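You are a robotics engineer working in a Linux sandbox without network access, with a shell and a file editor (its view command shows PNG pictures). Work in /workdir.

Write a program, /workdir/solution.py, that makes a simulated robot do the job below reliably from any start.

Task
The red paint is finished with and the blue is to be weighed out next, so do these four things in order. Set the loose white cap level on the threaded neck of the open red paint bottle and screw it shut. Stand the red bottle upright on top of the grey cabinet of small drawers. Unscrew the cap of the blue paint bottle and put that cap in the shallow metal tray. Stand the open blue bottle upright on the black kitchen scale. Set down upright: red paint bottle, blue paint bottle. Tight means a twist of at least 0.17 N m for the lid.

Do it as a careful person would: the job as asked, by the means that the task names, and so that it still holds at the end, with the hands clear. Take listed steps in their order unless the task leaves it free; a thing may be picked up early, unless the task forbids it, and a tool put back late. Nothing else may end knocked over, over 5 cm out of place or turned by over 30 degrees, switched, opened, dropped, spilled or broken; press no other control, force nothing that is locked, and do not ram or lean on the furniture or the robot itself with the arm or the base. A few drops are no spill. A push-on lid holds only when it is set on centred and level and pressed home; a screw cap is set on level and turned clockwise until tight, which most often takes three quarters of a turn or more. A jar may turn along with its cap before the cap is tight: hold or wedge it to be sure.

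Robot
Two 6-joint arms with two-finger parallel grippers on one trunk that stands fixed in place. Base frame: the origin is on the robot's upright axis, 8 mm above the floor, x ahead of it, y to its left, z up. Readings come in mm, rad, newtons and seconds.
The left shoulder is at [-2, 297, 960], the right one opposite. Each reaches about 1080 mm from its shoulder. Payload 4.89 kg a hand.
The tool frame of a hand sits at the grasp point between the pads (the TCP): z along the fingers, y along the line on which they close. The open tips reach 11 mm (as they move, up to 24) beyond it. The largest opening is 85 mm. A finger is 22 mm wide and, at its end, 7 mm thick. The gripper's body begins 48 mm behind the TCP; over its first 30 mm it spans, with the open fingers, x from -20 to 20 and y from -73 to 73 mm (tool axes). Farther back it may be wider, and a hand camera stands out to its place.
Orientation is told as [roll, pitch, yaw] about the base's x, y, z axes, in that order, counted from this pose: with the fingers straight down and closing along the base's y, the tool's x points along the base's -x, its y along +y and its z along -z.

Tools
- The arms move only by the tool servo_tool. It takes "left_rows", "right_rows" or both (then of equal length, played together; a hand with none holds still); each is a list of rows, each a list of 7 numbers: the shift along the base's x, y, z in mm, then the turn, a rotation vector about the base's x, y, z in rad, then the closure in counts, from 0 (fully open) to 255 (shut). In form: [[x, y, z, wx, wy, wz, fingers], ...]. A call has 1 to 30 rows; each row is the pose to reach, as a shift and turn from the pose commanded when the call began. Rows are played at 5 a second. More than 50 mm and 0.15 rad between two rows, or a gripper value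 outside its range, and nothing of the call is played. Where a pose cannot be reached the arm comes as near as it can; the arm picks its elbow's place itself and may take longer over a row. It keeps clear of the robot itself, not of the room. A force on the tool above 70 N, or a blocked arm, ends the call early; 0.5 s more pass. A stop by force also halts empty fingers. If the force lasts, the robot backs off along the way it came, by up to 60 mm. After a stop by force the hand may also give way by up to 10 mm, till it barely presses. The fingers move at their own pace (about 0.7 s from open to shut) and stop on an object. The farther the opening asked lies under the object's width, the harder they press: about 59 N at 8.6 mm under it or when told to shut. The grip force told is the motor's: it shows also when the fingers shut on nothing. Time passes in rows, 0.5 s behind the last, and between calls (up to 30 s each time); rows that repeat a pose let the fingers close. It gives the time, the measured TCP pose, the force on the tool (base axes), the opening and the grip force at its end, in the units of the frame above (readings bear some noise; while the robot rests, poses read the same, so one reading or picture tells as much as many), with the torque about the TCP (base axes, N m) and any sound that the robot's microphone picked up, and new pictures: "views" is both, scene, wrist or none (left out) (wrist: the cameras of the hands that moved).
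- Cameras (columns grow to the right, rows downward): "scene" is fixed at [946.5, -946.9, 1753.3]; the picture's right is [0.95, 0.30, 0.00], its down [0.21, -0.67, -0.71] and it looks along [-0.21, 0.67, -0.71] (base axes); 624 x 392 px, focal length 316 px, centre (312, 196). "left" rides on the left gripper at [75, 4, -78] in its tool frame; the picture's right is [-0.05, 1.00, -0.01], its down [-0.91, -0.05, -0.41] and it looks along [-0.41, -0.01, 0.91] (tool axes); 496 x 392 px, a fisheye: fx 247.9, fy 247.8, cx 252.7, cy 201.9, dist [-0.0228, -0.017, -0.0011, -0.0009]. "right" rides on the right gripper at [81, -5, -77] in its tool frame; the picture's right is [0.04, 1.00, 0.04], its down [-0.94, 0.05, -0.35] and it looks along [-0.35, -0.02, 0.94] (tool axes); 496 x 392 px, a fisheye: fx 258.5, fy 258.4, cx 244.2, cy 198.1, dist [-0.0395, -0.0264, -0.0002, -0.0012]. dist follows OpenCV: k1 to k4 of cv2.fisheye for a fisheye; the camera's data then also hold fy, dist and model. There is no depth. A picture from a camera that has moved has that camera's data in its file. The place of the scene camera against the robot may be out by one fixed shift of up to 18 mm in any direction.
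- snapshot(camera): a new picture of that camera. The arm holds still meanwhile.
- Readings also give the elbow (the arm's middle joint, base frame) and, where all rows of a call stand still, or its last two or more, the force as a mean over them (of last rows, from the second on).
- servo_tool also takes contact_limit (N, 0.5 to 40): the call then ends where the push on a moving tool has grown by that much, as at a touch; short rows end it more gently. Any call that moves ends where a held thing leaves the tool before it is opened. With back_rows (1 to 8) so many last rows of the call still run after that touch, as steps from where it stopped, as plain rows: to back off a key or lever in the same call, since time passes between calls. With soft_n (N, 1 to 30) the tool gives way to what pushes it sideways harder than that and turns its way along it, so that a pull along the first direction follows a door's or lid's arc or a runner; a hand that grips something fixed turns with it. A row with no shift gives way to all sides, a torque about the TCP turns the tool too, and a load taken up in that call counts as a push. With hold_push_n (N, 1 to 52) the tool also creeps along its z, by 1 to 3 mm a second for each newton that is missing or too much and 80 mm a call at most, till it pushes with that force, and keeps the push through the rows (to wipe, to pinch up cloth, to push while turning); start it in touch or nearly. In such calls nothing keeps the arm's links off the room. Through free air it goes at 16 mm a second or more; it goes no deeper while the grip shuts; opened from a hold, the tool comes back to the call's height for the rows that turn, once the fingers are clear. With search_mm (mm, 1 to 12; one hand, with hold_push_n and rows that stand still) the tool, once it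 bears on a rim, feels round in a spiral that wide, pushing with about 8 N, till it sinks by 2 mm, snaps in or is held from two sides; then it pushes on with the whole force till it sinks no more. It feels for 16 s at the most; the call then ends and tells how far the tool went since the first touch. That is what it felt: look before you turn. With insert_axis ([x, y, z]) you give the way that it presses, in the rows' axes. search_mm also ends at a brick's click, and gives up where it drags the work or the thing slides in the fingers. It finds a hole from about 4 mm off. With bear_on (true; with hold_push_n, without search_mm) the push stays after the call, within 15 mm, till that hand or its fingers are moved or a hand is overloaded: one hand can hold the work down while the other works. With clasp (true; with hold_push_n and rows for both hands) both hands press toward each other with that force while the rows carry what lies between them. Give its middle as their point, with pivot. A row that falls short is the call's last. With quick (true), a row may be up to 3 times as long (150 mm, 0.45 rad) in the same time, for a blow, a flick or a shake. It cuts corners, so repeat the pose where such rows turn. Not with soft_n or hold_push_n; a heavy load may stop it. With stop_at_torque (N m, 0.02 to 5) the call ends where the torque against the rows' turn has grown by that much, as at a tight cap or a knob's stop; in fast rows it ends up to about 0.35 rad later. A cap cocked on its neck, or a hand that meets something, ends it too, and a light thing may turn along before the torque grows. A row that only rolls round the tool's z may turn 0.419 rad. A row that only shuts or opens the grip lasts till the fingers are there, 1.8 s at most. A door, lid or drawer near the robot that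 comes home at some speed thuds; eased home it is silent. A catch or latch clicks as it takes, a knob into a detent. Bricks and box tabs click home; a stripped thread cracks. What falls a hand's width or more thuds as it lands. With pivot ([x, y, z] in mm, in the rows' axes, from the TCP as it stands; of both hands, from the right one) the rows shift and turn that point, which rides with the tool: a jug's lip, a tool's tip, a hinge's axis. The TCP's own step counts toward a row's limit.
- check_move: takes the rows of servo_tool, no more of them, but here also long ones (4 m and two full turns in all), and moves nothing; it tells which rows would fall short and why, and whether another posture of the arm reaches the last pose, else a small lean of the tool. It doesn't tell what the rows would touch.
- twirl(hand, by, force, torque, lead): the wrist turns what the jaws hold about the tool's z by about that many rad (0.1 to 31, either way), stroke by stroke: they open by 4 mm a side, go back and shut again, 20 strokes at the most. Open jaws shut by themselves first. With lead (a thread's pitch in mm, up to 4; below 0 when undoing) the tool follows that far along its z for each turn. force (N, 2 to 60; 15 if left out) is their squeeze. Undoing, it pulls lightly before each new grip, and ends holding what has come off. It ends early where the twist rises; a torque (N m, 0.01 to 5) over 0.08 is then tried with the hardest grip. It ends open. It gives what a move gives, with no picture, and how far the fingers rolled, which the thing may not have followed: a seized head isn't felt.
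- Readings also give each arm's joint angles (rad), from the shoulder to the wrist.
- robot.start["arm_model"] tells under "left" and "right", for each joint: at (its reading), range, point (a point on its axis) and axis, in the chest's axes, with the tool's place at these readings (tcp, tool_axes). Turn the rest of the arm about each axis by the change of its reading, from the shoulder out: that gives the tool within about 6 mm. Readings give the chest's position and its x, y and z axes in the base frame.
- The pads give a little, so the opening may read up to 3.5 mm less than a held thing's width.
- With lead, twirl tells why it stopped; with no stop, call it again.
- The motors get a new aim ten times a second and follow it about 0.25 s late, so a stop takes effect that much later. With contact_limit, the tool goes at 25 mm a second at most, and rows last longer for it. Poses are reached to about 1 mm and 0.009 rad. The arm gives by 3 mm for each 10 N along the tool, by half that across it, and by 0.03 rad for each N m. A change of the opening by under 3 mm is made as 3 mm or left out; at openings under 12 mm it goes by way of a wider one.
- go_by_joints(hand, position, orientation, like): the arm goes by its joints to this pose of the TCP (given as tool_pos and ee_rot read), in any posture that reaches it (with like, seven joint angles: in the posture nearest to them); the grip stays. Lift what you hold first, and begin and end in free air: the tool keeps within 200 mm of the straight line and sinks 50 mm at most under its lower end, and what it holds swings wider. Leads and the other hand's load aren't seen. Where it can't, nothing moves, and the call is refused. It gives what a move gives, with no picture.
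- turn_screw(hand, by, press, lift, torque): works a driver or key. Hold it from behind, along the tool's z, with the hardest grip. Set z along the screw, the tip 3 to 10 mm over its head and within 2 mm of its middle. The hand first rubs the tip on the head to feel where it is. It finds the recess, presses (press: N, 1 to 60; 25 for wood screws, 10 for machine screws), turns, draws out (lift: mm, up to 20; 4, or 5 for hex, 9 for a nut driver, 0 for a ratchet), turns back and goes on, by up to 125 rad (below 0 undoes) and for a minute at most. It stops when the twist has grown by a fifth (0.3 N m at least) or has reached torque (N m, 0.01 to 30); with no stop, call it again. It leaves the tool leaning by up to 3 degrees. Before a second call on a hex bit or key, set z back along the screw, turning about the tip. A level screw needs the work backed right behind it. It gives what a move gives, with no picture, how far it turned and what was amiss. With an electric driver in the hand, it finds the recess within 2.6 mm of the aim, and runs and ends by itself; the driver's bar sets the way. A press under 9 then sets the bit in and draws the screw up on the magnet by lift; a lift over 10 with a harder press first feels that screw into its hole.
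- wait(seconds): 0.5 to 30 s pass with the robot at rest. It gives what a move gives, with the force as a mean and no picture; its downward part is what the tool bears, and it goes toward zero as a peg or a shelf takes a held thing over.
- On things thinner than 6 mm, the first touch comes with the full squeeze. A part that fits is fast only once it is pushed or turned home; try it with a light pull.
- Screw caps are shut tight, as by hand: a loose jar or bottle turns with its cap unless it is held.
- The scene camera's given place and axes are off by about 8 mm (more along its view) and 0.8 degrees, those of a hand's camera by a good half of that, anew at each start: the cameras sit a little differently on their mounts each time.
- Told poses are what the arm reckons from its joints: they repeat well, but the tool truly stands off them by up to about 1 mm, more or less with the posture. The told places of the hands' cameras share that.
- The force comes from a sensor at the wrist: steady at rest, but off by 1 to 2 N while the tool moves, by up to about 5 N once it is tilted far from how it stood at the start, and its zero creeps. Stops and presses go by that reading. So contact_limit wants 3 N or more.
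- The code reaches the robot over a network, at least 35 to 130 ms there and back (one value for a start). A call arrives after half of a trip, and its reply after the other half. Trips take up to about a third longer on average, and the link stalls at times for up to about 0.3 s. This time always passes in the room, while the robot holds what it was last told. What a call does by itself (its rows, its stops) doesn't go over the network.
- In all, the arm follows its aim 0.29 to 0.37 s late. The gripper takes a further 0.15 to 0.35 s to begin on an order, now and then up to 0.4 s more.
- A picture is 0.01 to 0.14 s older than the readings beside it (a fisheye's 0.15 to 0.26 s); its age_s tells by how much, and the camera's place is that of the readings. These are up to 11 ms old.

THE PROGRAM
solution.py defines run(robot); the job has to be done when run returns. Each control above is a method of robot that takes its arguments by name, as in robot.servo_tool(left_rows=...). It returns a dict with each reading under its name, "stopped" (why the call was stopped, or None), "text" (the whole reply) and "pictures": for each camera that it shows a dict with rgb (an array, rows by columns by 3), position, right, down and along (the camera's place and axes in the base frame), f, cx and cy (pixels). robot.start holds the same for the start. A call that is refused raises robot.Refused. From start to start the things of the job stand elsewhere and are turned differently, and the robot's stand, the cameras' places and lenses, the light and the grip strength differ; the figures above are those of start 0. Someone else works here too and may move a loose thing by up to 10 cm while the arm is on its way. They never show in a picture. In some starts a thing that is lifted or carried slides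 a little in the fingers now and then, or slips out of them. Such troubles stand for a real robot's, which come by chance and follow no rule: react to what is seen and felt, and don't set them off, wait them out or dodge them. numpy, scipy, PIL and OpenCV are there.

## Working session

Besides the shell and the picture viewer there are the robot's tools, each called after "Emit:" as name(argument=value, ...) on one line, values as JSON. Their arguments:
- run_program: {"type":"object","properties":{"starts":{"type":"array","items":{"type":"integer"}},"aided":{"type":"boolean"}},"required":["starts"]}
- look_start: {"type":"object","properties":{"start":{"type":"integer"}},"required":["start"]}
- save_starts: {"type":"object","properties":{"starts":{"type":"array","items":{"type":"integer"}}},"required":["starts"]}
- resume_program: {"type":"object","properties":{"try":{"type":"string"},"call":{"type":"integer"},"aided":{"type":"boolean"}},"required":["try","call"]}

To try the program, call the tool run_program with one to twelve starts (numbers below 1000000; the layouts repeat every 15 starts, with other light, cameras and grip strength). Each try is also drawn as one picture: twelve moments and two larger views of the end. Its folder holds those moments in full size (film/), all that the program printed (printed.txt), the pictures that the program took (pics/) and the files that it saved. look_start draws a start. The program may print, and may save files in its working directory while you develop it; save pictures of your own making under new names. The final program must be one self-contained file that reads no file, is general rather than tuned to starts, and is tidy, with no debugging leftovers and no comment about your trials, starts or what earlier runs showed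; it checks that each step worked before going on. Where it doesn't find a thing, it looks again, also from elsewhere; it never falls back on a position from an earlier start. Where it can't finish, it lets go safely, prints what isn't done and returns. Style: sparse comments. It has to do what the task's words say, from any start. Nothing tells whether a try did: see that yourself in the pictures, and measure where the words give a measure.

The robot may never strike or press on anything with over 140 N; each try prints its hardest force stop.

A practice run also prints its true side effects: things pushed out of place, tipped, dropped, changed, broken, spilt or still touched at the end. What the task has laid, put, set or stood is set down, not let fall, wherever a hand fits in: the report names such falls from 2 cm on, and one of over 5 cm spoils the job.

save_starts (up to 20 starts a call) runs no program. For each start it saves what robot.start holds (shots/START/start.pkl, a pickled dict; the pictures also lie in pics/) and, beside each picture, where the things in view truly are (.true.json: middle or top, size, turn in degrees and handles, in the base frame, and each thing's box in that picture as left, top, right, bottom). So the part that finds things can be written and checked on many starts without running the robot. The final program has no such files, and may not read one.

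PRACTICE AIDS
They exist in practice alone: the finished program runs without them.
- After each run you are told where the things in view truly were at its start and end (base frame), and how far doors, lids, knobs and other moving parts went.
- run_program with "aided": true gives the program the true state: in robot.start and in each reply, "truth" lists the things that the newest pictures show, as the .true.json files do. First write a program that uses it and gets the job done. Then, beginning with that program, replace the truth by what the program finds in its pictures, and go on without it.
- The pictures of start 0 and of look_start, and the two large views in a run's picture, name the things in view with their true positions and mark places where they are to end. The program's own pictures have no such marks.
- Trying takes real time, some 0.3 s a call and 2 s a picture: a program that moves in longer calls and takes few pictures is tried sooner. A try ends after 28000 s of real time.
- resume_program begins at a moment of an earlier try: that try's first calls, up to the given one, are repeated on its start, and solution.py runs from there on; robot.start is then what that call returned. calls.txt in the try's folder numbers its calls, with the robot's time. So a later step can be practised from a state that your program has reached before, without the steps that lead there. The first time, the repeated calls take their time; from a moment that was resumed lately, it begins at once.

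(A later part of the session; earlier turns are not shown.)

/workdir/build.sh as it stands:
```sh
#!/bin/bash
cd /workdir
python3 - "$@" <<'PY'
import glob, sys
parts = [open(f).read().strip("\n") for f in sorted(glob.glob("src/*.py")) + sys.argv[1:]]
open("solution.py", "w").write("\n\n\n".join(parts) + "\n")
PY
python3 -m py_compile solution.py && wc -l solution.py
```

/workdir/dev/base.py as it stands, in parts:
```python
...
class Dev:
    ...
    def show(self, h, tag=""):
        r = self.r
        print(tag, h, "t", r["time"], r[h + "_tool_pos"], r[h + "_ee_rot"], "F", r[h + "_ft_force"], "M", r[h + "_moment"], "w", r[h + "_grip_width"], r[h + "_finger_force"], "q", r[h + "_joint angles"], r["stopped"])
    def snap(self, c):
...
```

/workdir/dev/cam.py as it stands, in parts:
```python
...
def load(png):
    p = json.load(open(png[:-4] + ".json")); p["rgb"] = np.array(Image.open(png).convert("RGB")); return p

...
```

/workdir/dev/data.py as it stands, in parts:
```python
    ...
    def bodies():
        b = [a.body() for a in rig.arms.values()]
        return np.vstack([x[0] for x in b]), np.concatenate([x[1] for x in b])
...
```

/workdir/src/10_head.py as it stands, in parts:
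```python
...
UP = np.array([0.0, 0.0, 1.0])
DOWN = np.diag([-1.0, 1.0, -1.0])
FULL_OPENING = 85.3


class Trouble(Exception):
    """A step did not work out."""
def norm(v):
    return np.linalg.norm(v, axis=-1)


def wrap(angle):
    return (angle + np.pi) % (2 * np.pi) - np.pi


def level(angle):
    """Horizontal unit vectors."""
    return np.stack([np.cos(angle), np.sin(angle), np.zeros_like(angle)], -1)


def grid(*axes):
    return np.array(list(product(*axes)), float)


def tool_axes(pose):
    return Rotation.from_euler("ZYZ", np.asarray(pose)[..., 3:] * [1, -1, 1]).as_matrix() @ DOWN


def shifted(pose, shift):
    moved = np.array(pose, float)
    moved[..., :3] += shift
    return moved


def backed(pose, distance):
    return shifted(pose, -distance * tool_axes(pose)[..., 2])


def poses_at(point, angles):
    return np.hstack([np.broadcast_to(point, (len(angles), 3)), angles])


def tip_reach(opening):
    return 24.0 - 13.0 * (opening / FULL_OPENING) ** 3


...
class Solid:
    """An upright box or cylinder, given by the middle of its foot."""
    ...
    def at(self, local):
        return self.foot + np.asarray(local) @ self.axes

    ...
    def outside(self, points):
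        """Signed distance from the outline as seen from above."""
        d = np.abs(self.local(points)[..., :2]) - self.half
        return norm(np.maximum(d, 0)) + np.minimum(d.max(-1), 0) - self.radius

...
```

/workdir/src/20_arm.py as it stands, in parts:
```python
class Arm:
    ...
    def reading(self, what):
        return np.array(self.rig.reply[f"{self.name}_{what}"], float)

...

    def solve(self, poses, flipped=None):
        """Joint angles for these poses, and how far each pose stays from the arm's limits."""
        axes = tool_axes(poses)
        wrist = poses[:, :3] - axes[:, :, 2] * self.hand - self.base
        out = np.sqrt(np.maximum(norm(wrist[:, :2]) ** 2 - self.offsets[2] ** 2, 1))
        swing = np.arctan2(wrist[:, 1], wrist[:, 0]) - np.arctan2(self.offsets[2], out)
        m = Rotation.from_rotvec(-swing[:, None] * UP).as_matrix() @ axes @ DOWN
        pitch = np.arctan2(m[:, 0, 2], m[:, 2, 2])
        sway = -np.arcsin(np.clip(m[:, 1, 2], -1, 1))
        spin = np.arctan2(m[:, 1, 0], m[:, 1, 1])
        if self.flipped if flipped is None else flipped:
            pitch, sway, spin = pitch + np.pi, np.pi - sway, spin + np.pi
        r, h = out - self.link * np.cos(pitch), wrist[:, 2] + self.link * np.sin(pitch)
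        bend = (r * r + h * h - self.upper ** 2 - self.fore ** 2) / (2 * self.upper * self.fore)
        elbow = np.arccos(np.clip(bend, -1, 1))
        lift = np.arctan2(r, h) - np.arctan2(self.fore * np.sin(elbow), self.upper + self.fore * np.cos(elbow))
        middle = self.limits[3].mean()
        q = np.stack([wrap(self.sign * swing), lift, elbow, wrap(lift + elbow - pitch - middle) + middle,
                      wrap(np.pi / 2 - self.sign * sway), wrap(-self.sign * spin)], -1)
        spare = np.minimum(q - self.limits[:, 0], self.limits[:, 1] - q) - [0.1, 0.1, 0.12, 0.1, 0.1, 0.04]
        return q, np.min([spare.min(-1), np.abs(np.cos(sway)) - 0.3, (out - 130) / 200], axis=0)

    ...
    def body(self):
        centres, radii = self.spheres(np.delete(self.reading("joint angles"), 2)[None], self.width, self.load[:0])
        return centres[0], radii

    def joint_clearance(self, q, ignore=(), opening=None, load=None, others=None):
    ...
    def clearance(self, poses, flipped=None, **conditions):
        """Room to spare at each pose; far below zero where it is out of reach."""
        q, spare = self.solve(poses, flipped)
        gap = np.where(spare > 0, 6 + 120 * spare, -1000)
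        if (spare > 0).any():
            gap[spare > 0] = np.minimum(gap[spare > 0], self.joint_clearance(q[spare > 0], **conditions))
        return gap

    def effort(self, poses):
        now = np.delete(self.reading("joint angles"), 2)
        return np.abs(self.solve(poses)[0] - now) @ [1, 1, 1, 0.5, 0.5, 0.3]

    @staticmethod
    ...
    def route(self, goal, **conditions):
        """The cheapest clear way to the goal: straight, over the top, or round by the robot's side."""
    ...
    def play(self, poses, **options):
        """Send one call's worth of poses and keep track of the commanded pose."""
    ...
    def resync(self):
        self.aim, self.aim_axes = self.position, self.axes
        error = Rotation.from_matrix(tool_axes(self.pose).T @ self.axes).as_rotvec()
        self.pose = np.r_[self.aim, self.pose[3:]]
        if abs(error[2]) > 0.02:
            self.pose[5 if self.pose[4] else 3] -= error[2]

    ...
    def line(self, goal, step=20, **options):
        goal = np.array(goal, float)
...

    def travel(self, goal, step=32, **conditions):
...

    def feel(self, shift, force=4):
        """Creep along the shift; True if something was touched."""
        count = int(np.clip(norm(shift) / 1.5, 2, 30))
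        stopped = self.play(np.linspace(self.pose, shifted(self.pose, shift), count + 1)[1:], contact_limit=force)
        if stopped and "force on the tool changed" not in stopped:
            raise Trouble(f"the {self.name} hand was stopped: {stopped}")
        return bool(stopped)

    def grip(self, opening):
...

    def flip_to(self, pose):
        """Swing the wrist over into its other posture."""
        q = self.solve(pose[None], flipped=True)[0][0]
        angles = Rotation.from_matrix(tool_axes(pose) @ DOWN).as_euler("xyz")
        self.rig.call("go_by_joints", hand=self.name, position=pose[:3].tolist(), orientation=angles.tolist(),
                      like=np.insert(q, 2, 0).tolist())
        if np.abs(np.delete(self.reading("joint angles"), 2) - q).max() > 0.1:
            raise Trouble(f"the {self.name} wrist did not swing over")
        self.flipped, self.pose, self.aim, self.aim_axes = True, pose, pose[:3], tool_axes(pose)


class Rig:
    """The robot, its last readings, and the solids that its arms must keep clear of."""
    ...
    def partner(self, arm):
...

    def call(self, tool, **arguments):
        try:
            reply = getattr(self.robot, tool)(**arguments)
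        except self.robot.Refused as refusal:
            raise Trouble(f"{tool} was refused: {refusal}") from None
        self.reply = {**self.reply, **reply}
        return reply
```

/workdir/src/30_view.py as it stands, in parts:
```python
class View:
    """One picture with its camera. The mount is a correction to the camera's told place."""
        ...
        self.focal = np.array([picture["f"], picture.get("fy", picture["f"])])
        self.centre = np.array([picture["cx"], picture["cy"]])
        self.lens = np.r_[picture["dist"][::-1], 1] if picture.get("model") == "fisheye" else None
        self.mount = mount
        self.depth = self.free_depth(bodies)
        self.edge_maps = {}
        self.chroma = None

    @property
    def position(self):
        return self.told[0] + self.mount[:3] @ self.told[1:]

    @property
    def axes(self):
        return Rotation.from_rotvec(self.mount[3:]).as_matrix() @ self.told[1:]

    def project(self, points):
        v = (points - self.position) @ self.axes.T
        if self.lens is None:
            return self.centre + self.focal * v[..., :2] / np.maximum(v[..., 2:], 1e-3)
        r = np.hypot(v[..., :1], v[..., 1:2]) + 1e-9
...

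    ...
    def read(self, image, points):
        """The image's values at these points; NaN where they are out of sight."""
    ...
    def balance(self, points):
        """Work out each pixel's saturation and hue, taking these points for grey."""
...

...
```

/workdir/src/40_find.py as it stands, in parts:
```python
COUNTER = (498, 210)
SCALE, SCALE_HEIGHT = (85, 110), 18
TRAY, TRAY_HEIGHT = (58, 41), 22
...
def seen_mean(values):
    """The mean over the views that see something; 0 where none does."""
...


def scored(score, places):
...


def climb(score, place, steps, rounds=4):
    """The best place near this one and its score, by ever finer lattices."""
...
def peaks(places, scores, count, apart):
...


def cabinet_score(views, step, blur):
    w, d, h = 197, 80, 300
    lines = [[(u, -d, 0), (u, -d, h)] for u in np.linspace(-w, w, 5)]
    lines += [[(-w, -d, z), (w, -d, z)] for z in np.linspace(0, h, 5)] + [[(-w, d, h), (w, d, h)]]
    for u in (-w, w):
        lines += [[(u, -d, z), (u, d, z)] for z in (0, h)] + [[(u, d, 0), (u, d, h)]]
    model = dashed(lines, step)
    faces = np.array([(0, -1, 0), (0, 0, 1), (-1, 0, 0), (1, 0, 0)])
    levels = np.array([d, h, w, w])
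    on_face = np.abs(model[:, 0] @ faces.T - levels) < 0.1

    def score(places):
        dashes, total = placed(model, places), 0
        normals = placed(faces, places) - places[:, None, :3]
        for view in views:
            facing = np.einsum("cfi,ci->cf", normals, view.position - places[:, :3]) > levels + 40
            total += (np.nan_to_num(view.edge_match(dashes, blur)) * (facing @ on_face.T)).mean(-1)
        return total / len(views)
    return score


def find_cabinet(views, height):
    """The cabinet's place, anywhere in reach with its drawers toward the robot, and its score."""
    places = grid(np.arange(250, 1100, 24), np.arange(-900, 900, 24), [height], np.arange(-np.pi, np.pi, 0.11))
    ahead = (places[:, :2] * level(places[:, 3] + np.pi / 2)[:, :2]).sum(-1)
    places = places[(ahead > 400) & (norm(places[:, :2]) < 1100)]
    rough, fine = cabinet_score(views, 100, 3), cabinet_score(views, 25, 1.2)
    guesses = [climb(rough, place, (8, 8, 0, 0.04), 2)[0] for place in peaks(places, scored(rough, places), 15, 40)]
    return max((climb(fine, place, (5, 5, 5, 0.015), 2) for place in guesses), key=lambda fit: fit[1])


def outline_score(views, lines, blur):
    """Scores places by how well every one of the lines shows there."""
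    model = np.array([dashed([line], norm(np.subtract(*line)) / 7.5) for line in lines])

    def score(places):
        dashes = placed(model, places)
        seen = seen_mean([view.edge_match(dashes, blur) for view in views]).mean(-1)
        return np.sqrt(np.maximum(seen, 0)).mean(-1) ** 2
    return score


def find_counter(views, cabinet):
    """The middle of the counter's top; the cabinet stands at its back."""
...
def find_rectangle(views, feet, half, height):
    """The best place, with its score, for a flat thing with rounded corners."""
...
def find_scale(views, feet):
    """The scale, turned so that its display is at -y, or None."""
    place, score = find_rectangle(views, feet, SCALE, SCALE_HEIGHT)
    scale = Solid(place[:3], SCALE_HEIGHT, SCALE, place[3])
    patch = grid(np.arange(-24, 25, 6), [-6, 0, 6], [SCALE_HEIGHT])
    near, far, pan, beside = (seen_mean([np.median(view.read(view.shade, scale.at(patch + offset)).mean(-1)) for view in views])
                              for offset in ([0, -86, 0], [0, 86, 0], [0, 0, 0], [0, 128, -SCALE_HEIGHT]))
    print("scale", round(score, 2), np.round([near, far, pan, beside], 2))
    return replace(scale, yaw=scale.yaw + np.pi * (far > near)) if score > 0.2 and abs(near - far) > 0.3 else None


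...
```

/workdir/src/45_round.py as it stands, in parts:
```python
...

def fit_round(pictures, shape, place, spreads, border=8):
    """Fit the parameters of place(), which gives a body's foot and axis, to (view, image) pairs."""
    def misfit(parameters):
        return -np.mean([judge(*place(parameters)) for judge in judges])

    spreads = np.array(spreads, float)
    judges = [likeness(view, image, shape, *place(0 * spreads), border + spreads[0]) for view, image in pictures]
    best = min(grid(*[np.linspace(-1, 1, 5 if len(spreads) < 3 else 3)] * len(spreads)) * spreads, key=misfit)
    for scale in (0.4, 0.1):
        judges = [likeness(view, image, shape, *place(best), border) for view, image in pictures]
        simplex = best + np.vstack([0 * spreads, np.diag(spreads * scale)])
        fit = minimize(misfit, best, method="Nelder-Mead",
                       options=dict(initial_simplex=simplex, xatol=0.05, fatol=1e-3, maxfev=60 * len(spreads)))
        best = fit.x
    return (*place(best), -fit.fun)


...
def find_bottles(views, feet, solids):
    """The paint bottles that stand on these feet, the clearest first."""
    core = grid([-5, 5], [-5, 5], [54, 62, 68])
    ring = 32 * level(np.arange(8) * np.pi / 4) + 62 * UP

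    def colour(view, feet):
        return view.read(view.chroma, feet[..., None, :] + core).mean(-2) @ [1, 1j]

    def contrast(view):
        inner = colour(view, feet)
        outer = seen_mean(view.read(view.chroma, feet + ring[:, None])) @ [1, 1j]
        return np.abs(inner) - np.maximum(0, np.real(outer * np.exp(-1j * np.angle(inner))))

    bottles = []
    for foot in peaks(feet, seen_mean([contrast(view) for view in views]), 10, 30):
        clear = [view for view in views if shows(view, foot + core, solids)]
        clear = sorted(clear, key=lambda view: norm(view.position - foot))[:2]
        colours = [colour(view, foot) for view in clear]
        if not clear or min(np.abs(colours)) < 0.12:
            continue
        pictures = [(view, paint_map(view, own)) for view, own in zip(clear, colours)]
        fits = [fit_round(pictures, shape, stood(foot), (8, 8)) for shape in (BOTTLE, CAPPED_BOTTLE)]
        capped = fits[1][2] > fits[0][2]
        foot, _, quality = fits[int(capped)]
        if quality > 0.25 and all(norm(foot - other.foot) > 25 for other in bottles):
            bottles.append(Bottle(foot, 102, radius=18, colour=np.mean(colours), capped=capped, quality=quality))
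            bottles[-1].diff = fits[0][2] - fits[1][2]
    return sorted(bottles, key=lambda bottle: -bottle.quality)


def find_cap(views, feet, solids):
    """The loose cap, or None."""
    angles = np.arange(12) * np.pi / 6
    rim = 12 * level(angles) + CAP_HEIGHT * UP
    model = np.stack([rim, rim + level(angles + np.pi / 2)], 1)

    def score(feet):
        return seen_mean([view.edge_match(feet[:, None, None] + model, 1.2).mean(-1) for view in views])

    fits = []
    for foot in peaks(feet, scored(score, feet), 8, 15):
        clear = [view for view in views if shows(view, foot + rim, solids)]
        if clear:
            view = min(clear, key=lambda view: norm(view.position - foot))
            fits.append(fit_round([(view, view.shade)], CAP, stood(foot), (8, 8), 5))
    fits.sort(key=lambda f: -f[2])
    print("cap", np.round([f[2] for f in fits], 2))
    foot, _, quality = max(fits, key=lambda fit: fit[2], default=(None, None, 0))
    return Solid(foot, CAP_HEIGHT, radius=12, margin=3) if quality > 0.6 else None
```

```bash
cd /workdir
python3 - <<'EOF'
s=open('src/40_find.py').read()
old=s[s.index("def find_cabinet"):s.index("def outline_score")]
new='''def find_cabinet(views, places):
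    """The best of these places for the cabinet, refined, and its score."""
    rough, fine = cabinet_score(views, 100, 3), cabinet_score(views, 25, 1.2)
    guesses = [climb(rough, place, (8, 8, 0, 0.04), 2)[0] for place in peaks(places, scored(rough, places), 15, 40)]
    return max((climb(fine, place, (5, 5, 5, 0.015), 3) for place in guesses), key=lambda fit: fit[1])


'''
s=s.replace(old,new)
old=s[s.index("    near, far, pan"):]
new='''    near, far = (seen_mean([view.read(view.shade, scale.at(patch + [0, v, 0])).mean() for view in views]) for v in (-86, 86))
    return replace(scale, yaw=scale.yaw + np.pi * (far > near)) if score > 0.3 and abs(near - far) > 0.25 else None


def find_tray(views, feet):
    place, score = find_rectangle(views, feet, TRAY, TRAY_HEIGHT)
    return Solid(place[:3], TRAY_HEIGHT, TRAY, place[3]) if score > 0.25 else None
'''
s=s.replace(old,new)
s=s.replace("w, d, h = 197, 80, 300","(w, d), h = CABINET, CABINET_HEIGHT").replace("COUNTER = (498, 210)","COUNTER, COUNTER_HEIGHT = (498, 210), 800\nCABINET, CABINET_HEIGHT = (197, 80), 300")
open('src/40_find.py','w').write(s)
s=open('src/45_round.py').read()
s=s.replace("            bottles[-1].diff = fits[0][2] - fits[1][2]\n","").replace("if quality > 0.25 and","if quality > 0.55 and")
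s=s.replace('''    fits.sort(key=lambda f: -f[2])
    print("cap", np.round([f[2] for f in fits], 2))
''','').replace("if quality > 0.6 else None","if quality > 0.72 else None")
open('src/45_round.py','w').write(s)
s=open('src/20_arm.py').read()
s=s.replace('''    def call(self, tool''','''    def bodies(self):
        centres, radii = zip(*(arm.body() for arm in self.arms.values()))
        return np.vstack(centres), np.concatenate(radii)

    def call(self, tool''')
s=s.replace('''    def effort(self, poses):
        now = np.delete(self.reading("joint angles"), 2)
        return np.abs(self.solve(poses)[0] - now) @ [1, 1, 1, 0.5, 0.5, 0.3]
''','''    def effort(self, poses):
        return np.abs(self.solve(poses)[0] - self.joints) @ [1, 1, 1, 0.5, 0.5, 0.3]
''')
s=s.replace('''    def solve(self, poses''','''    @property
    def joints(self):
        return np.delete(self.reading("joint angles"), 2)

    def solve(self, poses''')
s=s.replace('np.delete(self.reading("joint angles"), 2)[None]','self.joints[None]').replace('np.abs(np.delete(self.reading("joint angles"), 2) - q)','np.abs(self.joints - q)')
s=s.replace('''    def feel(self''','''    def go_to_best(self, poses, costs, **conditions):
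        """Travel to the cheapest of these poses that has a clear way; returns its index."""
        for i in np.argsort(costs)[:12]:
            if costs[i] < 100 and self.route(poses[i], **conditions):
                self.travel(poses[i], **conditions)
                return i
        raise Trouble(f"the {self.name} hand cannot get there")

    def feel(self''')
open('src/20_arm.py','w').write(s)
s=open('src/10_head.py').read()
s=s.replace("FULL_OPENING = 85.3\n","FULL_OPENING = 85.3\nHEADINGS = np.arange(-12, 12) * np.pi / 12\n")
s=s.replace("def tip_reach",'''def tightness(room, wanted=20):
    """The cost of having only this much room."""
    return np.where(room > 0, 3 * np.maximum(0, 1 - room / wanted) ** 2, 1000)


def tip_reach''')
open('src/10_head.py','w').write(s)
EOF
cat > src/50_bench.py <<'EOF'
class Bench:
    """What is known of the workplace, and the looking that finds it out."""
    HUES = {"red": 0, "blue": -132}

    def __init__(self, rig):
        self.rig, self.solids, self.arm = rig, rig.solids, rig.arms["right"]
        self.mount = np.zeros(6)

    def views(self):
        pictures = self.rig.reply["pictures"].items()
        return [View(picture, self.rig.bodies(), self.mount if name == "right" else np.zeros(6)) for name, picture in pictures]

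    def shoot(self):
        self.arm.play([self.arm.pose], views="wrist")
        view = self.views()[0]
        view.balance(self.feet(15, clear_of=("scale", "tray")))
        return view

    def feet(self, step, middle=None, reach=150, clear_of=()):
        """A lattice over all that a thing may stand on."""
        counter = self.solids["counter"]
        feet = counter.at(grid(*[np.arange(8 - half, half - 8, step) for half in COUNTER], [counter.height]))
        if middle is not None:
            feet = feet[norm((feet - middle)[:, :2]) < reach]
        for name in self.solids.keys() & set(clear_of):
            feet = feet[self.solids[name].outside(feet) > 8]
        for name in self.solids.keys() & {"scale", "cabinet"}:
            feet[self.solids[name].outside(feet) < 0, 2] += self.solids[name].height
        return feet

    def bottles(self):
        return {name: solid for name, solid in self.solids.items() if isinstance(solid, Bottle)}

    def look_at(self, point, distance, heading=None, slant=0.0, ignore=()):
        """Take a picture from the best place with a clear sight of the point."""
        arm = self.arm
        poses = poses_at(point, grid(HEADINGS, [-0.3, 0, 0.25, 0.5, 0.75], [0]))
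        poses = np.vstack([shifted(poses, -tool_axes(poses) @ (arm.camera + distance * sight)) for sight in (arm.gaze, UP)])
        sights = poses[:, :3] + tool_axes(poses) @ arm.camera - point
        lines = point + np.linspace(0.1, 1, 12)[:, None, None] * sights
        gaps = [solid.distance(lines) for name, solid in self.solids.items() if name not in ignore and solid.height > 30]
        gaps += [norm(lines - centre) - radius for centre, radius in zip(*self.rig.partner(arm).body())]
        costs = tightness(arm.clearance(poses), 40) + np.clip(1 - np.min(gaps, (0, 1)) / 18, 0, 3) * 2
        costs += 2 * np.abs(np.arccos(np.clip(sights[:, 2] / distance, -1, 1)) - slant) + 0.1 * arm.effort(poses)
        if heading is not None:
            costs += 0.7 * np.abs(wrap(poses[:, 3] - heading))
        arm.go_to_best(poses, costs)
        return self.shoot()

    def furnish(self, views, place, margin):
        cabinet = Solid(place[:3], CABINET_HEIGHT, np.add(CABINET, 5), place[3], margin=margin)
        top = find_counter(views, cabinet)
        counter = Solid(top[:3] - COUNTER_HEIGHT * UP, COUNTER_HEIGHT, COUNTER, top[3], margin=0)
        wall = Solid(counter.at([0, COUNTER[1] + 500, 0]), 3000, (3000, 500), counter.yaw, margin=margin + 15)
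        self.solids.update(cabinet=cabinet, counter=counter, wall=wall)

    def find_furniture(self):
        """A first idea of the cabinet, the counter and the wall, from afar."""
        places = grid(np.arange(250, 1100, 24), np.arange(-900, 900, 24), [COUNTER_HEIGHT], np.arange(-np.pi, np.pi, 0.11))
        ahead = (places[:, :2] * level(places[:, 3] + np.pi / 2)[:, :2]).sum(-1)
        places = places[(ahead > 400) & (norm(places[:, :2]) < 1100)]
        views = self.views()
        place, score = find_cabinet(views, places)
        for heading, enough in ((-0.5, 0.18), (0.5, 0.14)):
            if score < enough:
                self.arm.travel(np.r_[self.arm.pose[:3], heading, 0.4, 0])
                self.arm.play([self.arm.pose], views="wrist")
                views += self.views()
                place, score = find_cabinet(views, places)
        if score < 0.11:
            raise Trouble("the cabinet is not to be seen")
        self.furnish(views, place, 45)

    def overview(self, turn=0.0):
        counter = self.solids["counter"]
        return [self.look_at(counter.at([u, -105, counter.height]), 450, counter.yaw + np.pi / 2 + turn) for u in (-310, 10, 330)]

    def explore(self):
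        """Measure the furniture from close by, find the things on it, and calibrate the hand's camera."""
        views, cabinet = self.overview(), self.solids["cabinet"]
        feet = cabinet.at(grid(np.arange(-200, 201, 20), np.arange(-60, 61, 20), [0]))
        place, score = find_cabinet(views[:2], np.c_[feet, np.full(len(feet), cabinet.yaw)])
        if score < 0.15:
            raise Trouble("the cabinet is not where it seemed to be")
        self.furnish(views, place, 10)
        self.take_stock(views)
        place[2] = self.calibrate()
        self.furnish(views, climb(cabinet_score(views[:2], 25, 1.2), place, (3, 3, 0, 0.01))[0], 10)
        cap = self.solids["cap"]
        self.take_stock(views)
        self.solids["cap"] = cap

    def calibrate(self):
        """Correct the camera's mount from several sightings of the loose cap; returns the height it lies at."""
        facing = self.solids["counter"].yaw + np.pi / 2
        for _ in range(3):
            sightings = []
            for turn, slant, distance in ((-1.4, 0, 280), (0, 0.7, 250), (1.4, 0, 280), (0.3, 0.3, 220)):
                view = self.locate("cap", distance, facing + turn, slant)
                sightings.append((view, view.project(self.solids["cap"].foot + 14 * UP)))

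            def misses(unknowns):
                self.mount[:] = unknowns[3:]
                pixels = [view.project(unknowns[:3] + 14 * UP) - pixel for view, pixel in sightings]
                return np.r_[np.ravel(pixels) / 0.35, self.mount[:3] / 2.5, self.mount[3:] / 0.005]

            fit = least_squares(misses, np.r_[self.solids["cap"].foot, self.mount], x_scale=[1] * 6 + [0.002] * 3)
            if norm(misses(fit.x)) < 6 and abs(fit.x[2] - self.solids["cap"].foot[2]) < 25:
                self.solids["cap"].foot = fit.x[:3]
                return fit.x[2]
            self.mount[:] = 0
        raise Trouble("the sightings of the cap do not agree")

    def take_stock(self, views):
        for name in ("scale", "tray", "bottles", "cap"):
            self.spot(name, views)

    def spot(self, name, views, middle=None):
        """Look for a thing in these views, near the middle if there is one; True if it is there."""
        tall = [self.solids["cabinet"]]
        if name == "scale":
            found = find_scale(views, self.feet(10, middle, clear_of=("cabinet",)) * [1, 1, 0] + self.top * UP)
        elif name == "tray":
            found = find_tray(views, self.feet(8, middle, clear_of=("cabinet", "scale")))
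        elif name == "cap":
            tall += [replace(bottle, radius=21) for bottle in self.bottles().values()]
            found = find_cap(views, self.feet(4, middle, clear_of=("cabinet", "tray", *self.bottles())), tall)
        else:
            return name in self.enter(find_bottles(views, self.feet(4, middle, clear_of=("tray",)), tall))
        if found:
            self.solids[name] = found
        return bool(found)

    @property
    def top(self):
        return self.solids["counter"].foot[2] + COUNTER_HEIGHT

    def enter(self, found):
        """Match bottles to those already known; returns the names of those seen."""
        seen = {}
        pairs = [(abs(np.degrees(np.angle(new.colour / old.colour))) / 14 + norm(new.foot - old.foot) / 400, name, i)
                 for (name, old), (i, new) in product(self.bottles().items(), enumerate(found))]
        pairs += [(0.9 + abs(new.hue - hue) / 50, name, i) for (name, hue), (i, new) in product(self.HUES.items(), enumerate(found))
                  if name not in self.solids and new.capped == (name == "blue")]
        for cost, name, i in sorted(pairs):
            if cost < 1.35 and name not in seen and i not in seen.values():
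                seen[name] = i
        for i, new in enumerate(found):
            name = next((name for name in seen if seen[name] == i), f"bottle {len(self.solids)}")
            self.solids[name] = new
        return seen

    def locate(self, name, distance=260, heading=None, slant=0.2):
        """Find a thing afresh from close by, searching wider if need be; returns the view that shows it."""
        misses = 0
        for _ in range(8):
            known = self.solids.get(name)
            if known and misses % 3 < 2:
                view = self.look_at(known.foot + known.height / 2 * UP, distance + 120 * (misses % 3), heading, slant, (name,))
                if not self.spot(name, [view], known.foot):
                    misses, heading = misses + 1, self.arm.pose[3] + 1.2
                elif norm(self.solids[name].foot - known.foot) < 30:
                    return view
            else:
                self.take_stock(self.overview((0.7, -0.7, 0)[misses // 3 % 3]))
                misses += 3 - misses % 3
        raise Trouble(f"the {name} is not to be found")
EOF
cat > src/60_job.py <<'EOF'
GRIP_HEIGHT, HOLD_HEIGHT = 66, 36
CAP_GRIP = 10
FINGERTIP = 23.5


class Job:
    def __init__(self, robot):
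        self.rig = Rig(robot)
        self.bench, self.solids = Bench(self.rig), self.rig.solids
        self.holder, self.worker = self.rig.arms["left"], self.rig.arms["right"]
        self.rest = None

    def prepare(self):
        self.bench.find_furniture()
        self.ready_holder()
        self.bench.explore()

    def ready_holder(self):
        """Bring the holding hand out of the way, with its fingers level and its camera on top."""
        arm = self.holder
        arm.travel(np.r_[330, 250, 1300, arm.pose[3:]])
        rests = grid([250, 320, 390], [200, 280, 360], [1150, 1250], [-1.4, -1.0, -0.6], [1.42], [np.pi])
        swings = np.linspace(arm.joints, arm.solve(rests, flipped=True)[0], 20)
        room = np.minimum(arm.joint_clearance(swings.reshape(-1, 6)).reshape(20, -1).min(0), arm.clearance(rests, flipped=True))
        self.rest = rests[np.argmin(tightness(room, 60) + norm(rests[:, :3] - [300, 300, 1200]) / 300)]
        arm.flip_to(self.rest)

    # Carrying bottles

    @staticmethod
    def bottle_load(lean, roll):
        spheres = np.array([(0, 0, z - GRIP_HEIGHT, r) for z, r in ((18, 18), (40, 19), (62, 19), (90, 13))], float)
        spheres[:, :3] = spheres[:, :3] @ tool_axes([0, 0, 0, 0, lean, roll])
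        return spheres

    def grip_options(self, feet, lean, roll, name, **conditions):
        """Poses for gripping a bottle on any of these feet, and how cramped they are."""
        poses = np.vstack([poses_at(foot + GRIP_HEIGHT * UP, grid(HEADINGS, [lean], [roll])) for foot in feet])
        conditions = dict(ignore=(name,), opening=60, load=np.zeros((0, 4)), **conditions)
        stops = (poses, backed(poses, 55), backed(poses, 110), shifted(poses, 30 * UP))
        return poses, tightness(np.min([self.worker.clearance(stop, **conditions) for stop in stops], 0))

    def pick_bottle(self, name, targets):
        """Take the bottle with a lean that also serves for setting it down on one of the targets."""
        arm = self.worker
        for _ in range(4):
            foot, options = self.solids[name].foot, []
            for lean, roll in product((0.45, 0.25, 0.65, 0.85), (0, np.pi)):
                poses, costs = self.grip_options([foot], lean, roll, name)
                costs += self.grip_options(targets, lean, roll, name)[1].min() + abs(lean - 0.45) + roll / 4
                options.append((poses, costs + 0.1 * arm.effort(poses)))
            poses, costs = (np.concatenate(part) for part in zip(*options))
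            grasp = poses[arm.go_to_best(backed(poses, 110), costs)]
            arm.opening = 60
            if not self.bench.spot(name, [self.bench.shoot()], foot):
                self.bench.locate(name)
            elif norm(self.solids[name].foot - foot) < 8:
                grasp[:3] = self.solids[name].foot + GRIP_HEIGHT * UP
                break
        else:
            raise Trouble(f"the {name} bottle keeps moving")
        self.reach_in(arm, grasp, 60)
        if not 30 < arm.grip(31) < 41 or arm.reading("finger_force") < 3:
            raise Trouble(f"the {name} bottle is not in the fingers")
        arm.load, self.carried = self.bottle_load(*grasp[4:]), self.solids.pop(name)
        arm.line(shifted(arm.pose, 15 * UP))

    @staticmethod
    def reach_in(arm, pose, distance):
        arm.line(backed(pose, distance))
        if arm.feel(pose[:3] - arm.pose[:3], 5):
            arm.line(backed(arm.pose, distance))
            raise Trouble(f"something is in the way of the {arm.name} hand")

    def put_bottle(self, name, targets):
        arm = self.worker
        poses, costs = self.grip_options(targets, *arm.pose[4:], name)
        costs += 0.1 * arm.effort(poses) + norm(poses[:, :2] - targets[0][:2]) / 100
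        pose = poses[arm.go_to_best(shifted(poses, 25 * UP), costs)]
        if not arm.feel(-33 * UP):
            raise Trouble(f"the {name} bottle found nothing to stand on")
        arm.grip(60)
        arm.load, self.solids[name] = arm.load[:0], replace(self.carried, foot=pose[:3] - GRIP_HEIGHT * UP)
        arm.line(backed(pose, 110))
        if not self.bench.spot(name, [self.bench.shoot()], pose[:3]):
            self.bench.locate(name)
        if norm(self.solids[name].foot - pose[:3] + GRIP_HEIGHT * UP) > 20:
            raise Trouble(f"the {name} bottle is not where it was put")

    # Holding a bottle while its cap is turned

    def hold_options(self, foot, name):
        """Poses for holding a bottle there, and how cramped they are for both hands."""
        holder, worker = self.holder, self.worker
        nobody = (np.zeros((0, 3)), [])
        poses = poses_at(foot + HOLD_HEIGHT * UP, grid(HEADINGS, [np.pi / 2 - 0.15], [np.pi]))
        turning = np.vstack([poses_at(foot + z * UP, grid(HEADINGS[1::2], [0], [0])) for z in (110, 150)])
        room = np.min([holder.clearance(backed(poses, back), ignore=(name, "counter"), opening=70, others=nobody)
                       for back in (0, 35, 70)], 0)
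        room = np.minimum(room, holder.clearance(poses, ignore=(name,), opening=70, others=nobody) + 15)
        costs = tightness(room) + tightness(np.sort(worker.clearance(turning, ignore=(name,), opening=40, others=nobody))[2])
        for i in np.nonzero(costs < 100)[0]:
            centres, radii = holder.spheres(holder.solve(poses[i:i + 1])[0], 36, holder.load)
            links = dict(others=(centres[0, :17], radii[:17]), ignore=(name,), opening=40)
            costs[i] += tightness(np.sort(worker.clearance(turning, **links))[2])
            if name == "red" and "cap" in self.solids:
                fetching = poses_at(self.solids["cap"].foot + 35 * UP, grid(HEADINGS, [0], [0]))
                room = worker.clearance(fetching, others=(centres[0], radii), ignore=(name, "cap", "counter"), opening=45)
                costs[i] += tightness(np.sort(room)[-3])
        return poses, costs

    def work_spot(self, name):
        """The nearest place where both hands can work on the bottle; None if it stands well."""
        foot = self.solids[name].foot
        if self.hold_options(foot, name)[1].min() < 1:
            return None
        feet = self.bench.feet(25)
        feet = feet[(self.solids["counter"].outside(feet) < -60) & (norm(feet - self.holder.base) < 950)]
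        for other, solid in self.solids.items():
            if other not in (name, "counter"):
                feet = feet[solid.outside(feet) > 45]
        best, best_cost = None, 100
        for spot in sorted(feet, key=lambda spot: norm(spot - foot)):
            cost = norm(spot - foot) / 400
            if cost < best_cost:
                cost += self.hold_options(spot, name)[1].min()
            if cost < best_cost:
                cost += self.grip_options([spot], 0.45, 0, name)[1].min()
            if cost < best_cost:
                best, best_cost = spot, cost
        if best is None:
            raise Trouble(f"there is no room to hold the {name} bottle")
        return best

    def watch(self, name, heading):
        """Find the bottle from straight above it."""
        foot = self.solids[name].foot
        poses = poses_at(foot + 190 * UP, grid(HEADINGS, [0], [0]))
        self.worker.go_to_best(poses, tightness(self.worker.clearance(poses)) + np.abs(wrap(HEADINGS - heading)))
        return self.bench.spot(name, [self.bench.shoot()], foot) and norm(self.solids[name].foot - foot) < 10

    def hold(self, name):
        """Bring the bottle to where there is room, and hold it on the counter."""
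        arm = self.holder
        self.bench.locate(name)
        spot = self.work_spot(name)
        if spot is not None:
            self.pick_bottle(name, [spot])
            self.put_bottle(name, [spot])
        poses, costs = self.hold_options(self.solids[name].foot, name)
        side = poses[costs.argmin(), 3] + np.pi
        self.watch(name, side)
        arm.opening = 70
        pose = poses[arm.go_to_best(backed(poses, 70), costs + 0.05 * arm.effort(poses))]
        if not self.watch(name, side) or norm(self.solids[name].foot + HOLD_HEIGHT * UP - pose[:3]) > 12:
            raise Trouble(f"the {name} bottle has moved")
        pose[:3] = self.solids[name].foot + HOLD_HEIGHT * UP
        self.reach_in(arm, pose, 55)
        if not 29 < arm.grip(0) < 41 or not self.watch(name, side):
            raise Trouble(f"the {name} bottle is not held")
        return self.solids[name].foot

    def let_go(self):
        arm = self.holder
        if arm.opening < 70:
            arm.grip(70)
            arm.line(backed(arm.pose, 70))
        arm.travel(self.rest)

    # Caps

    def touch_top(self, name):
        """The top of a held bottle, found with shut fingers."""
        arm, bottle = self.worker, self.solids[name]
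        arm.opening = 0
        arm.line(np.r_[bottle.foot + (bottle.height + FINGERTIP + 14) * UP, arm.pose[3:]])
        if not arm.feel(-28 * UP):
            raise Trouble(f"the top of the {name} bottle was not felt")
        top = np.r_[bottle.foot[:2], arm.position[2] - FINGERTIP]
        arm.line(shifted(arm.pose, 12 * UP))
        return top

    def pick_cap(self):
        arm = self.worker
        for _ in range(4):
            foot = self.solids["cap"].foot
            poses = poses_at(foot + 26 * UP, grid(HEADINGS, [0], [0]))
            room = np.min([arm.clearance(backed(poses, back), ignore=("cap", "counter"), opening=45) for back in (0, 40, 80)], 0)
            arm.opening = 45
            pose = poses[arm.go_to_best(backed(poses, 100), tightness(room) + 0.1 * arm.effort(poses))]
            if not self.bench.spot("cap", [self.bench.shoot()], foot):
                self.bench.locate("cap")
            elif norm(self.solids["cap"].foot - foot) < 8:
                break
        else:
            raise Trouble("the cap keeps moving")
        pose[:3] = self.solids["cap"].foot + 26 * UP
        arm.line(backed(pose, 25))
        if not arm.feel(-38 * UP) or arm.position[2] > pose[2] + 4:
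            raise Trouble("the fingers did not get down beside the cap")
        arm.line(shifted(arm.pose, 3 * UP))
        if not 20.5 < arm.grip(19) < 28:
            raise Trouble("the cap is not in the fingers")
        arm.load = np.array([[0, 0, 16, 12.0]])
        del self.solids["cap"]
        arm.line(shifted(arm.pose, 20 * UP))

    def seat_cap(self, rim):
        arm = self.worker
        poses = poses_at(rim + 40 * UP, grid(HEADINGS, [0], [0]))
        arm.go_to_best(shifted(poses, 15 * UP), tightness(arm.clearance(poses, ignore=("red",))) + 0.3 * arm.effort(poses))
        arm.line(np.r_[rim + 34 * UP, arm.pose[3:]])
        touched = arm.feel(-22 * UP)
        print("seat", touched, arm.position - rim)
        if touched and arm.position[2] > rim[2] + 21:
            arm.play([arm.pose] * 3, hold_push_n=8, search_mm=7)
            print("searched", arm.position - rim)
        if not touched or arm.position[2] > rim[2] + 21:
            raise Trouble("the cap did not go onto the neck")

    def twirl(self, by, torque):
        reply = self.rig.call("twirl", hand=self.worker.name, by=by, force=30, lead=4 * np.sign(by), torque=torque)
        self.worker.resync()
        print(reply["text"].split("\n")[0][:300], reply["stopped"])
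        return reply["text"]

    def cap_red(self):
        arm = self.worker
        self.hold("red")
        rim = self.touch_top("red")
        self.pick_cap()
        self.seat_cap(rim)
        arm.load = arm.load[:0]
        outcome = self.twirl(12, 0.3)
        arm.grip(45)
        arm.line(shifted(arm.pose, 30 * UP))
        print("top over rim", self.touch_top("red") - rim, rim[2] - self.bench.top)
        if "rose to the torque" not in outcome:
            raise Trouble("the cap did not get tight")
        arm.line(shifted(arm.pose, 50 * UP))
        self.let_go()

    def shelve_red(self):
        cabinet = self.solids["cabinet"]
        targets = cabinet.at(grid([0, -50, 50, -100, 100], [-10], [cabinet.height]))
        self.pick_bottle("red", targets)
        self.put_bottle("red", targets)

    def uncap_blue(self):
        arm = self.worker
        self.bench.locate("tray")
        self.hold("blue")
        top = self.touch_top("blue")
        arm.grip(45)
        if arm.feel(top + CAP_GRIP * UP - arm.pose[:3], 5):
            raise Trouble("the fingers did not get down beside the blue cap")
        if "come off" not in self.twirl(-14, 1.0):
            raise Trouble("the blue cap did not come off")
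        arm.opening, arm.load = 19, np.array([[0, 0, 16, 12.0]])
        arm.line(shifted(arm.pose, 35 * UP))
        tray = self.solids["tray"]
        poses = poses_at(tray.at([0, 12, 3]), grid(HEADINGS, [0, 0.2, 0.4, 0.55, 0.7], [0, 2.7, -2.7]))
        poses = backed(poses, 26)
        room = np.min([arm.clearance(shifted(poses, z * UP), ignore=("tray", "counter"), opening=35) for z in (0, 45)], 0)
        room = np.minimum(room, arm.clearance(shifted(poses, 45 * UP)) + 10)
        arm.go_to_best(shifted(poses, 45 * UP), tightness(room, 15) + 3 * poses[:, 4] + 0.1 * arm.effort(poses))
        if not arm.feel(-52 * UP):
            raise Trouble("the tray was not felt")
        print("tray at", arm.position[2] - self.bench.top, arm.pose[3:])
        arm.grip(35)
        arm.load = arm.load[:0]
        arm.line(shifted(arm.pose, 60 * UP))
        self.let_go()

    def weigh_blue(self):
        self.bench.locate("scale", 330)
        targets = [self.solids["scale"].at([0, 18, SCALE_HEIGHT])]
        self.pick_bottle("blue", targets)
        self.put_bottle("blue", targets)


def run(robot):
    job = Job(robot)
    for step in (job.prepare, job.cap_red, job.shelve_red, job.uncap_blue, job.weigh_blue):
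        step()
        print(step.__name__, "done at", job.rig.reply["time"])
EOF
./build.sh
```

```text
1193 solution.py
```

Emit:
run_program(starts=[0], aided=true)

```text
start 0: the program crashed; ended at 12 s after 2 calls; force stops 0; side effects: none; picture: runs/010_start0/film.png
truly, at the start (base frame, mm): red paint bottle middle [566.0, 84.0, 841.0], turned -4.0 degrees; small parts cabinet top top [756.0, 82.0, 1092.0], turned -45.0 degrees; blue paint bottle middle [616.0, -92.0, 841.0], turned -23.0 degrees; scrap tray middle [1093.0, -483.0, 803.0], turned -165.0 degrees; kitchen scale pan top [883.0, -303.0, 810.0], turned 38.0 degrees; top left small parts cabinet drawer middle [650.0, 181.0, 1040.0], slid to 0.0 (shut 0.0, open 125.0); top second small parts cabinet drawer middle [718.0, 113.0, 1040.0], slid to 0.0 (shut 0.0, open 125.0)
truly, at the end (base frame, mm): red paint bottle middle [566.0, 84.0, 841.0], turned -4.0 degrees; small parts cabinet top top [756.0, 82.0, 1092.0], turned -45.0 degrees; blue paint bottle middle [616.0, -92.0, 841.0], turned -23.0 degrees; scrap tray middle [1093.0, -483.0, 803.0], turned -165.0 degrees; kitchen scale pan top [883.0, -303.0, 810.0], turned 38.0 degrees; top left small parts cabinet drawer middle [650.0, 181.0, 1040.0], slid to 0.0 (shut 0.0, open 125.0); second left small parts cabinet drawer middle [650.0, 181.0, 967.0], slid to -0.0 (shut 0.0, open 125.0); third left small parts cabinet drawer middle [650.0, 181.0, 894.0], slid to 0.0 (shut 0.0, open 125.0); top second small parts cabinet drawer middle [718.0, 113.0, 1040.0], slid to 0.0 (shut 0.0, open 125.0)
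truly, parts that move: top left small parts cabinet drawer slides from 0 (shut) to 125 (open) mm: 0 at the start, 0 to 0 on the way, 0 at the end; top second small parts cabinet drawer slides from 0 (shut) to 125 (open) mm: 0 at the start, 0 to 0 on the way, 0 at the end; second left small parts cabinet drawer slides from 0 (shut) to 125 (open) mm: -0 at the start, -0 to -0 on the way, -0 at the end; third left small parts cabinet drawer slides from 0 (shut) to 125 (open) mm: 0 at the start, 0 to 0 on the way, 0 at the end
Traceback (most recent call last):
  File "solution.py", line 1192, in run
    step()
    ~~~~^^
  File "solution.py", line 922, in prepare
    self.ready_holder()
    ~~~~~~~~~~~~~~~~~^^
  File "solution.py", line 933, in ready_holder
    arm.flip_to(self.rest)
    ~~~~~~~~~~~^^^^^^^^^^^
  File "solution.py", line 354, in flip_to
    raise Trouble(f"the {self.name} wrist did not swing over")
<run_path>.Trouble: the left wrist did not swing over
```

```bash
cd /workdir && wc -l src/*; cat runs/010_start0/calls.txt | cut -c1-1200; ls runs/010_start0; grep -n "go_by_joints" -B3 -A6 dev/e2.py dev/e3.py | head -60
```

```text
   97 src/10_head.py
  281 src/20_arm.py
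   88 src/30_view.py
  121 src/40_find.py
  141 src/45_round.py
  167 src/50_bench.py
  286 src/60_job.py
 1181 total
1 9.6 s servo_tool
2 11.8 s go_by_joints
calls.txt
film
film.png
pics
printed.txt
solution.py
dev/e2.py-26-    p = h - RL[:, 2] * 90 + [0, 0, 200]
dev/e2.py-27-    q = K["left"].ik(p, RL, True)
dev/e2.py-28-    print(q, K["left"].ik(h, RL, True))
dev/e2.py:29:    d.note(robot.go_by_joints(hand="left", position=list(p), orientation=list(to_rpy(RL)), like=list(q)))
dev/e2.py-30-    d.move("left", h - RL[:, 2] * 90, RL, views="wrist"); d.show("left")
dev/e2.py-31-    d.move("left", h, RL, contact_limit=6, views="wrist"); d.show("left", "at")
dev/e2.py-32-    d.shift("left", grip=255, views="both"); d.show("left", "grip")
dev/e2.py-33-    R = tool_axes(0.785)
dev/e2.py-34-    d.move("right", cap + [0, 0, 120], R, grip=cnt(45), views="wrist"); d.show("right")
dev/e2.py-35-    print([t for t in d.r["truth"] if "paint" in t["name"] or t["name"] == "lid"])
```

```bash
cd /workdir && cat > dev/hook.py <<'EOF'
import traceback as _tb, time as _time
np.set_printoptions(precision=1, suppress=True, linewidth=200)
_call, _LOG = Rig.call, open("log.txt", "w")
TRUTH = {}


def _logged(self, tool, **arguments):
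    where = [f.name for f in _tb.extract_stack()[:-1] if f.filename.endswith("solution.py")][2:]
    self.count = getattr(self, "count", 0) + 1
    try:
        reply = _call(self, tool, **arguments)
    except Trouble as t:
        print(self.count, tool, "REFUSED", t, file=_LOG, flush=True)
        raise
    hand = arguments.get("hand") or ("left" if "left_rows" in arguments else "right")
    r = self.reply
    a = lambda k: np.array(r[f"{hand}_{k}"])
    extra = {k: v for k, v in arguments.items() if not k.endswith("rows")}
    print(self.count, f"t{r['time']:.0f}", ">".join(w for w in where if w not in ("play", "follow")), hand[0], tool[:5], len(arguments.get(hand + "_rows", [])), extra or "",
          a("tool_pos"), "w", a("grip_width"), "gf", a("finger_force"), "F", a("ft_force"), "Mz", a("moment")[2], "STOP " + reply["stopped"] if reply.get("stopped") else "", file=_LOG)
    if tool != "servo_tool" or "search_mm" in arguments or "thud" in reply["text"] or "crack" in reply["text"]:
        print("    TEXT", " | ".join(l for l in reply["text"].split("\n") if not l.startswith(("left_", "right_", "chest", "time")))[:500], file=_LOG)
    if tool == "go_by_joints":
        print("    q", np.round(a("joint angles"), 2).tolist(), np.round(arguments["like"], 2).tolist(), file=_LOG)
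    if reply.get("pictures"):
        for t in reply.get("truth", []):
            if t["name"] in ("red paint bottle", "blue paint bottle", "lid", "scrap tray", "kitchen scale"):
                key = t["name"] + (str(int(t["centre"][2] > 860)) if t["name"] == "lid" else "")
                if TRUTH.get(key) != (t["centre"], t["tilt"]):
                    TRUTH[key] = (t["centre"], t["tilt"])
                    print("    truth", t["name"], t["centre"], "tilt", t["tilt"], file=_LOG)
    _LOG.flush()
    return reply


Rig.call = _logged
_spot = Bench.spot


def _spot_logged(self, name, views, middle=None):
    ok = _spot(self, name, views, middle)
    s = self.solids.get(name)
    print("    spot", name, ok, s.foot if s else "", {k: (b.foot.round().tolist(), round(b.hue), b.capped, round(b.quality, 2)) for k, b in self.bottles().items()} if name == "bottles" else round(getattr(s, "quality", 0), 2), file=_LOG, flush=True)
    return ok


Bench.spot = _spot_logged
EOF
./build.sh dev/hook.py
```

```text
1242 solution.py
```

Emit:
run_program(starts=[0], aided=true)

```text
start 0: the program crashed; ended at 13 s after 2 calls; force stops 0; side effects: none; picture: runs/011_start0/film.png
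truly, at the start (base frame, mm): red paint bottle middle [566.0, 84.0, 841.0], turned -4.0 degrees; small parts cabinet top top [756.0, 82.0, 1092.0], turned -45.0 degrees; blue paint bottle middle [616.0, -92.0, 841.0], turned -23.0 degrees; scrap tray middle [1093.0, -483.0, 803.0], turned -165.0 degrees; kitchen scale pan top [883.0, -303.0, 810.0], turned 38.0 degrees; top left small parts cabinet drawer middle [650.0, 181.0, 1040.0], slid to 0.0 (shut 0.0, open 125.0); top second small parts cabinet drawer middle [718.0, 113.0, 1040.0], slid to 0.0 (shut 0.0, open 125.0)
truly, at the end (base frame, mm): red paint bottle middle [566.0, 84.0, 841.0], turned -4.0 degrees; small parts cabinet top top [756.0, 82.0, 1092.0], turned -45.0 degrees; blue paint bottle middle [616.0, -92.0, 841.0], turned -23.0 degrees; scrap tray middle [1093.0, -483.0, 803.0], turned -165.0 degrees; kitchen scale pan top [883.0, -303.0, 810.0], turned 38.0 degrees; top left small parts cabinet drawer middle [650.0, 181.0, 1040.0], slid to 0.0 (shut 0.0, open 125.0); second left small parts cabinet drawer middle [650.0, 181.0, 967.0], slid to -0.0 (shut 0.0, open 125.0); third left small parts cabinet drawer middle [650.0, 181.0, 894.0], slid to 0.0 (shut 0.0, open 125.0); top second small parts cabinet drawer middle [718.0, 113.0, 1040.0], slid to 0.0 (shut 0.0, open 125.0)
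truly, parts that move: top left small parts cabinet drawer slides from 0 (shut) to 125 (open) mm: 0 at the start, 0 to 0 on the way, 0 at the end; top second small parts cabinet drawer slides from 0 (shut) to 125 (open) mm: 0 at the start, 0 to 0 on the way, 0 at the end; second left small parts cabinet drawer slides from 0 (shut) to 125 (open) mm: -0 at the start, -0 to -0 on the way, -0 at the end; third left small parts cabinet drawer slides from 0 (shut) to 125 (open) mm: 0 at the start, 0 to 0 on the way, 0 at the end
Traceback (most recent call last):
  File "solution.py", line 1192, in run
    step()
    ~~~~^^
  File "solution.py", line 922, in prepare
    self.ready_holder()
    ~~~~~~~~~~~~~~~~~^^
  File "solution.py", line 933, in ready_holder
    arm.flip_to(self.rest)
    ~~~~~~~~~~~^^^^^^^^^^^
  File "solution.py", line 354, in flip_to
    raise Trouble(f"the {self.name} wrist did not swing over")
<run_path>.Trouble: the left wrist did not swing over
```

```bash
cd /workdir && cat runs/011_start0/log.txt
```

```text
1 t11 ready_holder>travel l servo 8  [ 330.2  250.4 1300.1] w 85.3 gf 0.1 F [-0.1 -0.6 -0.3] Mz -0.02 
2 t13 ready_holder>flip_to l go_by 0 {'hand': 'left', 'position': [320.0, 280.0, 1150.0], 'orientation': [-5.551115123125783e-16, 1.42, 1.7415926535897928], 'like': [-1.0059971851632188, -0.09459462546749609, 0.0, 2.5160450453810532, 4.19438892804526, -0.8454244052434703, -3.0064604181226624]} [ 320.3  280.2 1150.4] w 85.3 gf 0.1 F [ 1.6 -0.7 -2.2] Mz -0.21 
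    TEXT 
    q [-1.0, -0.52, 0.0, 2.2, 0.32, 0.84, 0.13] [-1.01, -0.09, 0.0, 2.52, 4.19, -0.85, -3.01]
```

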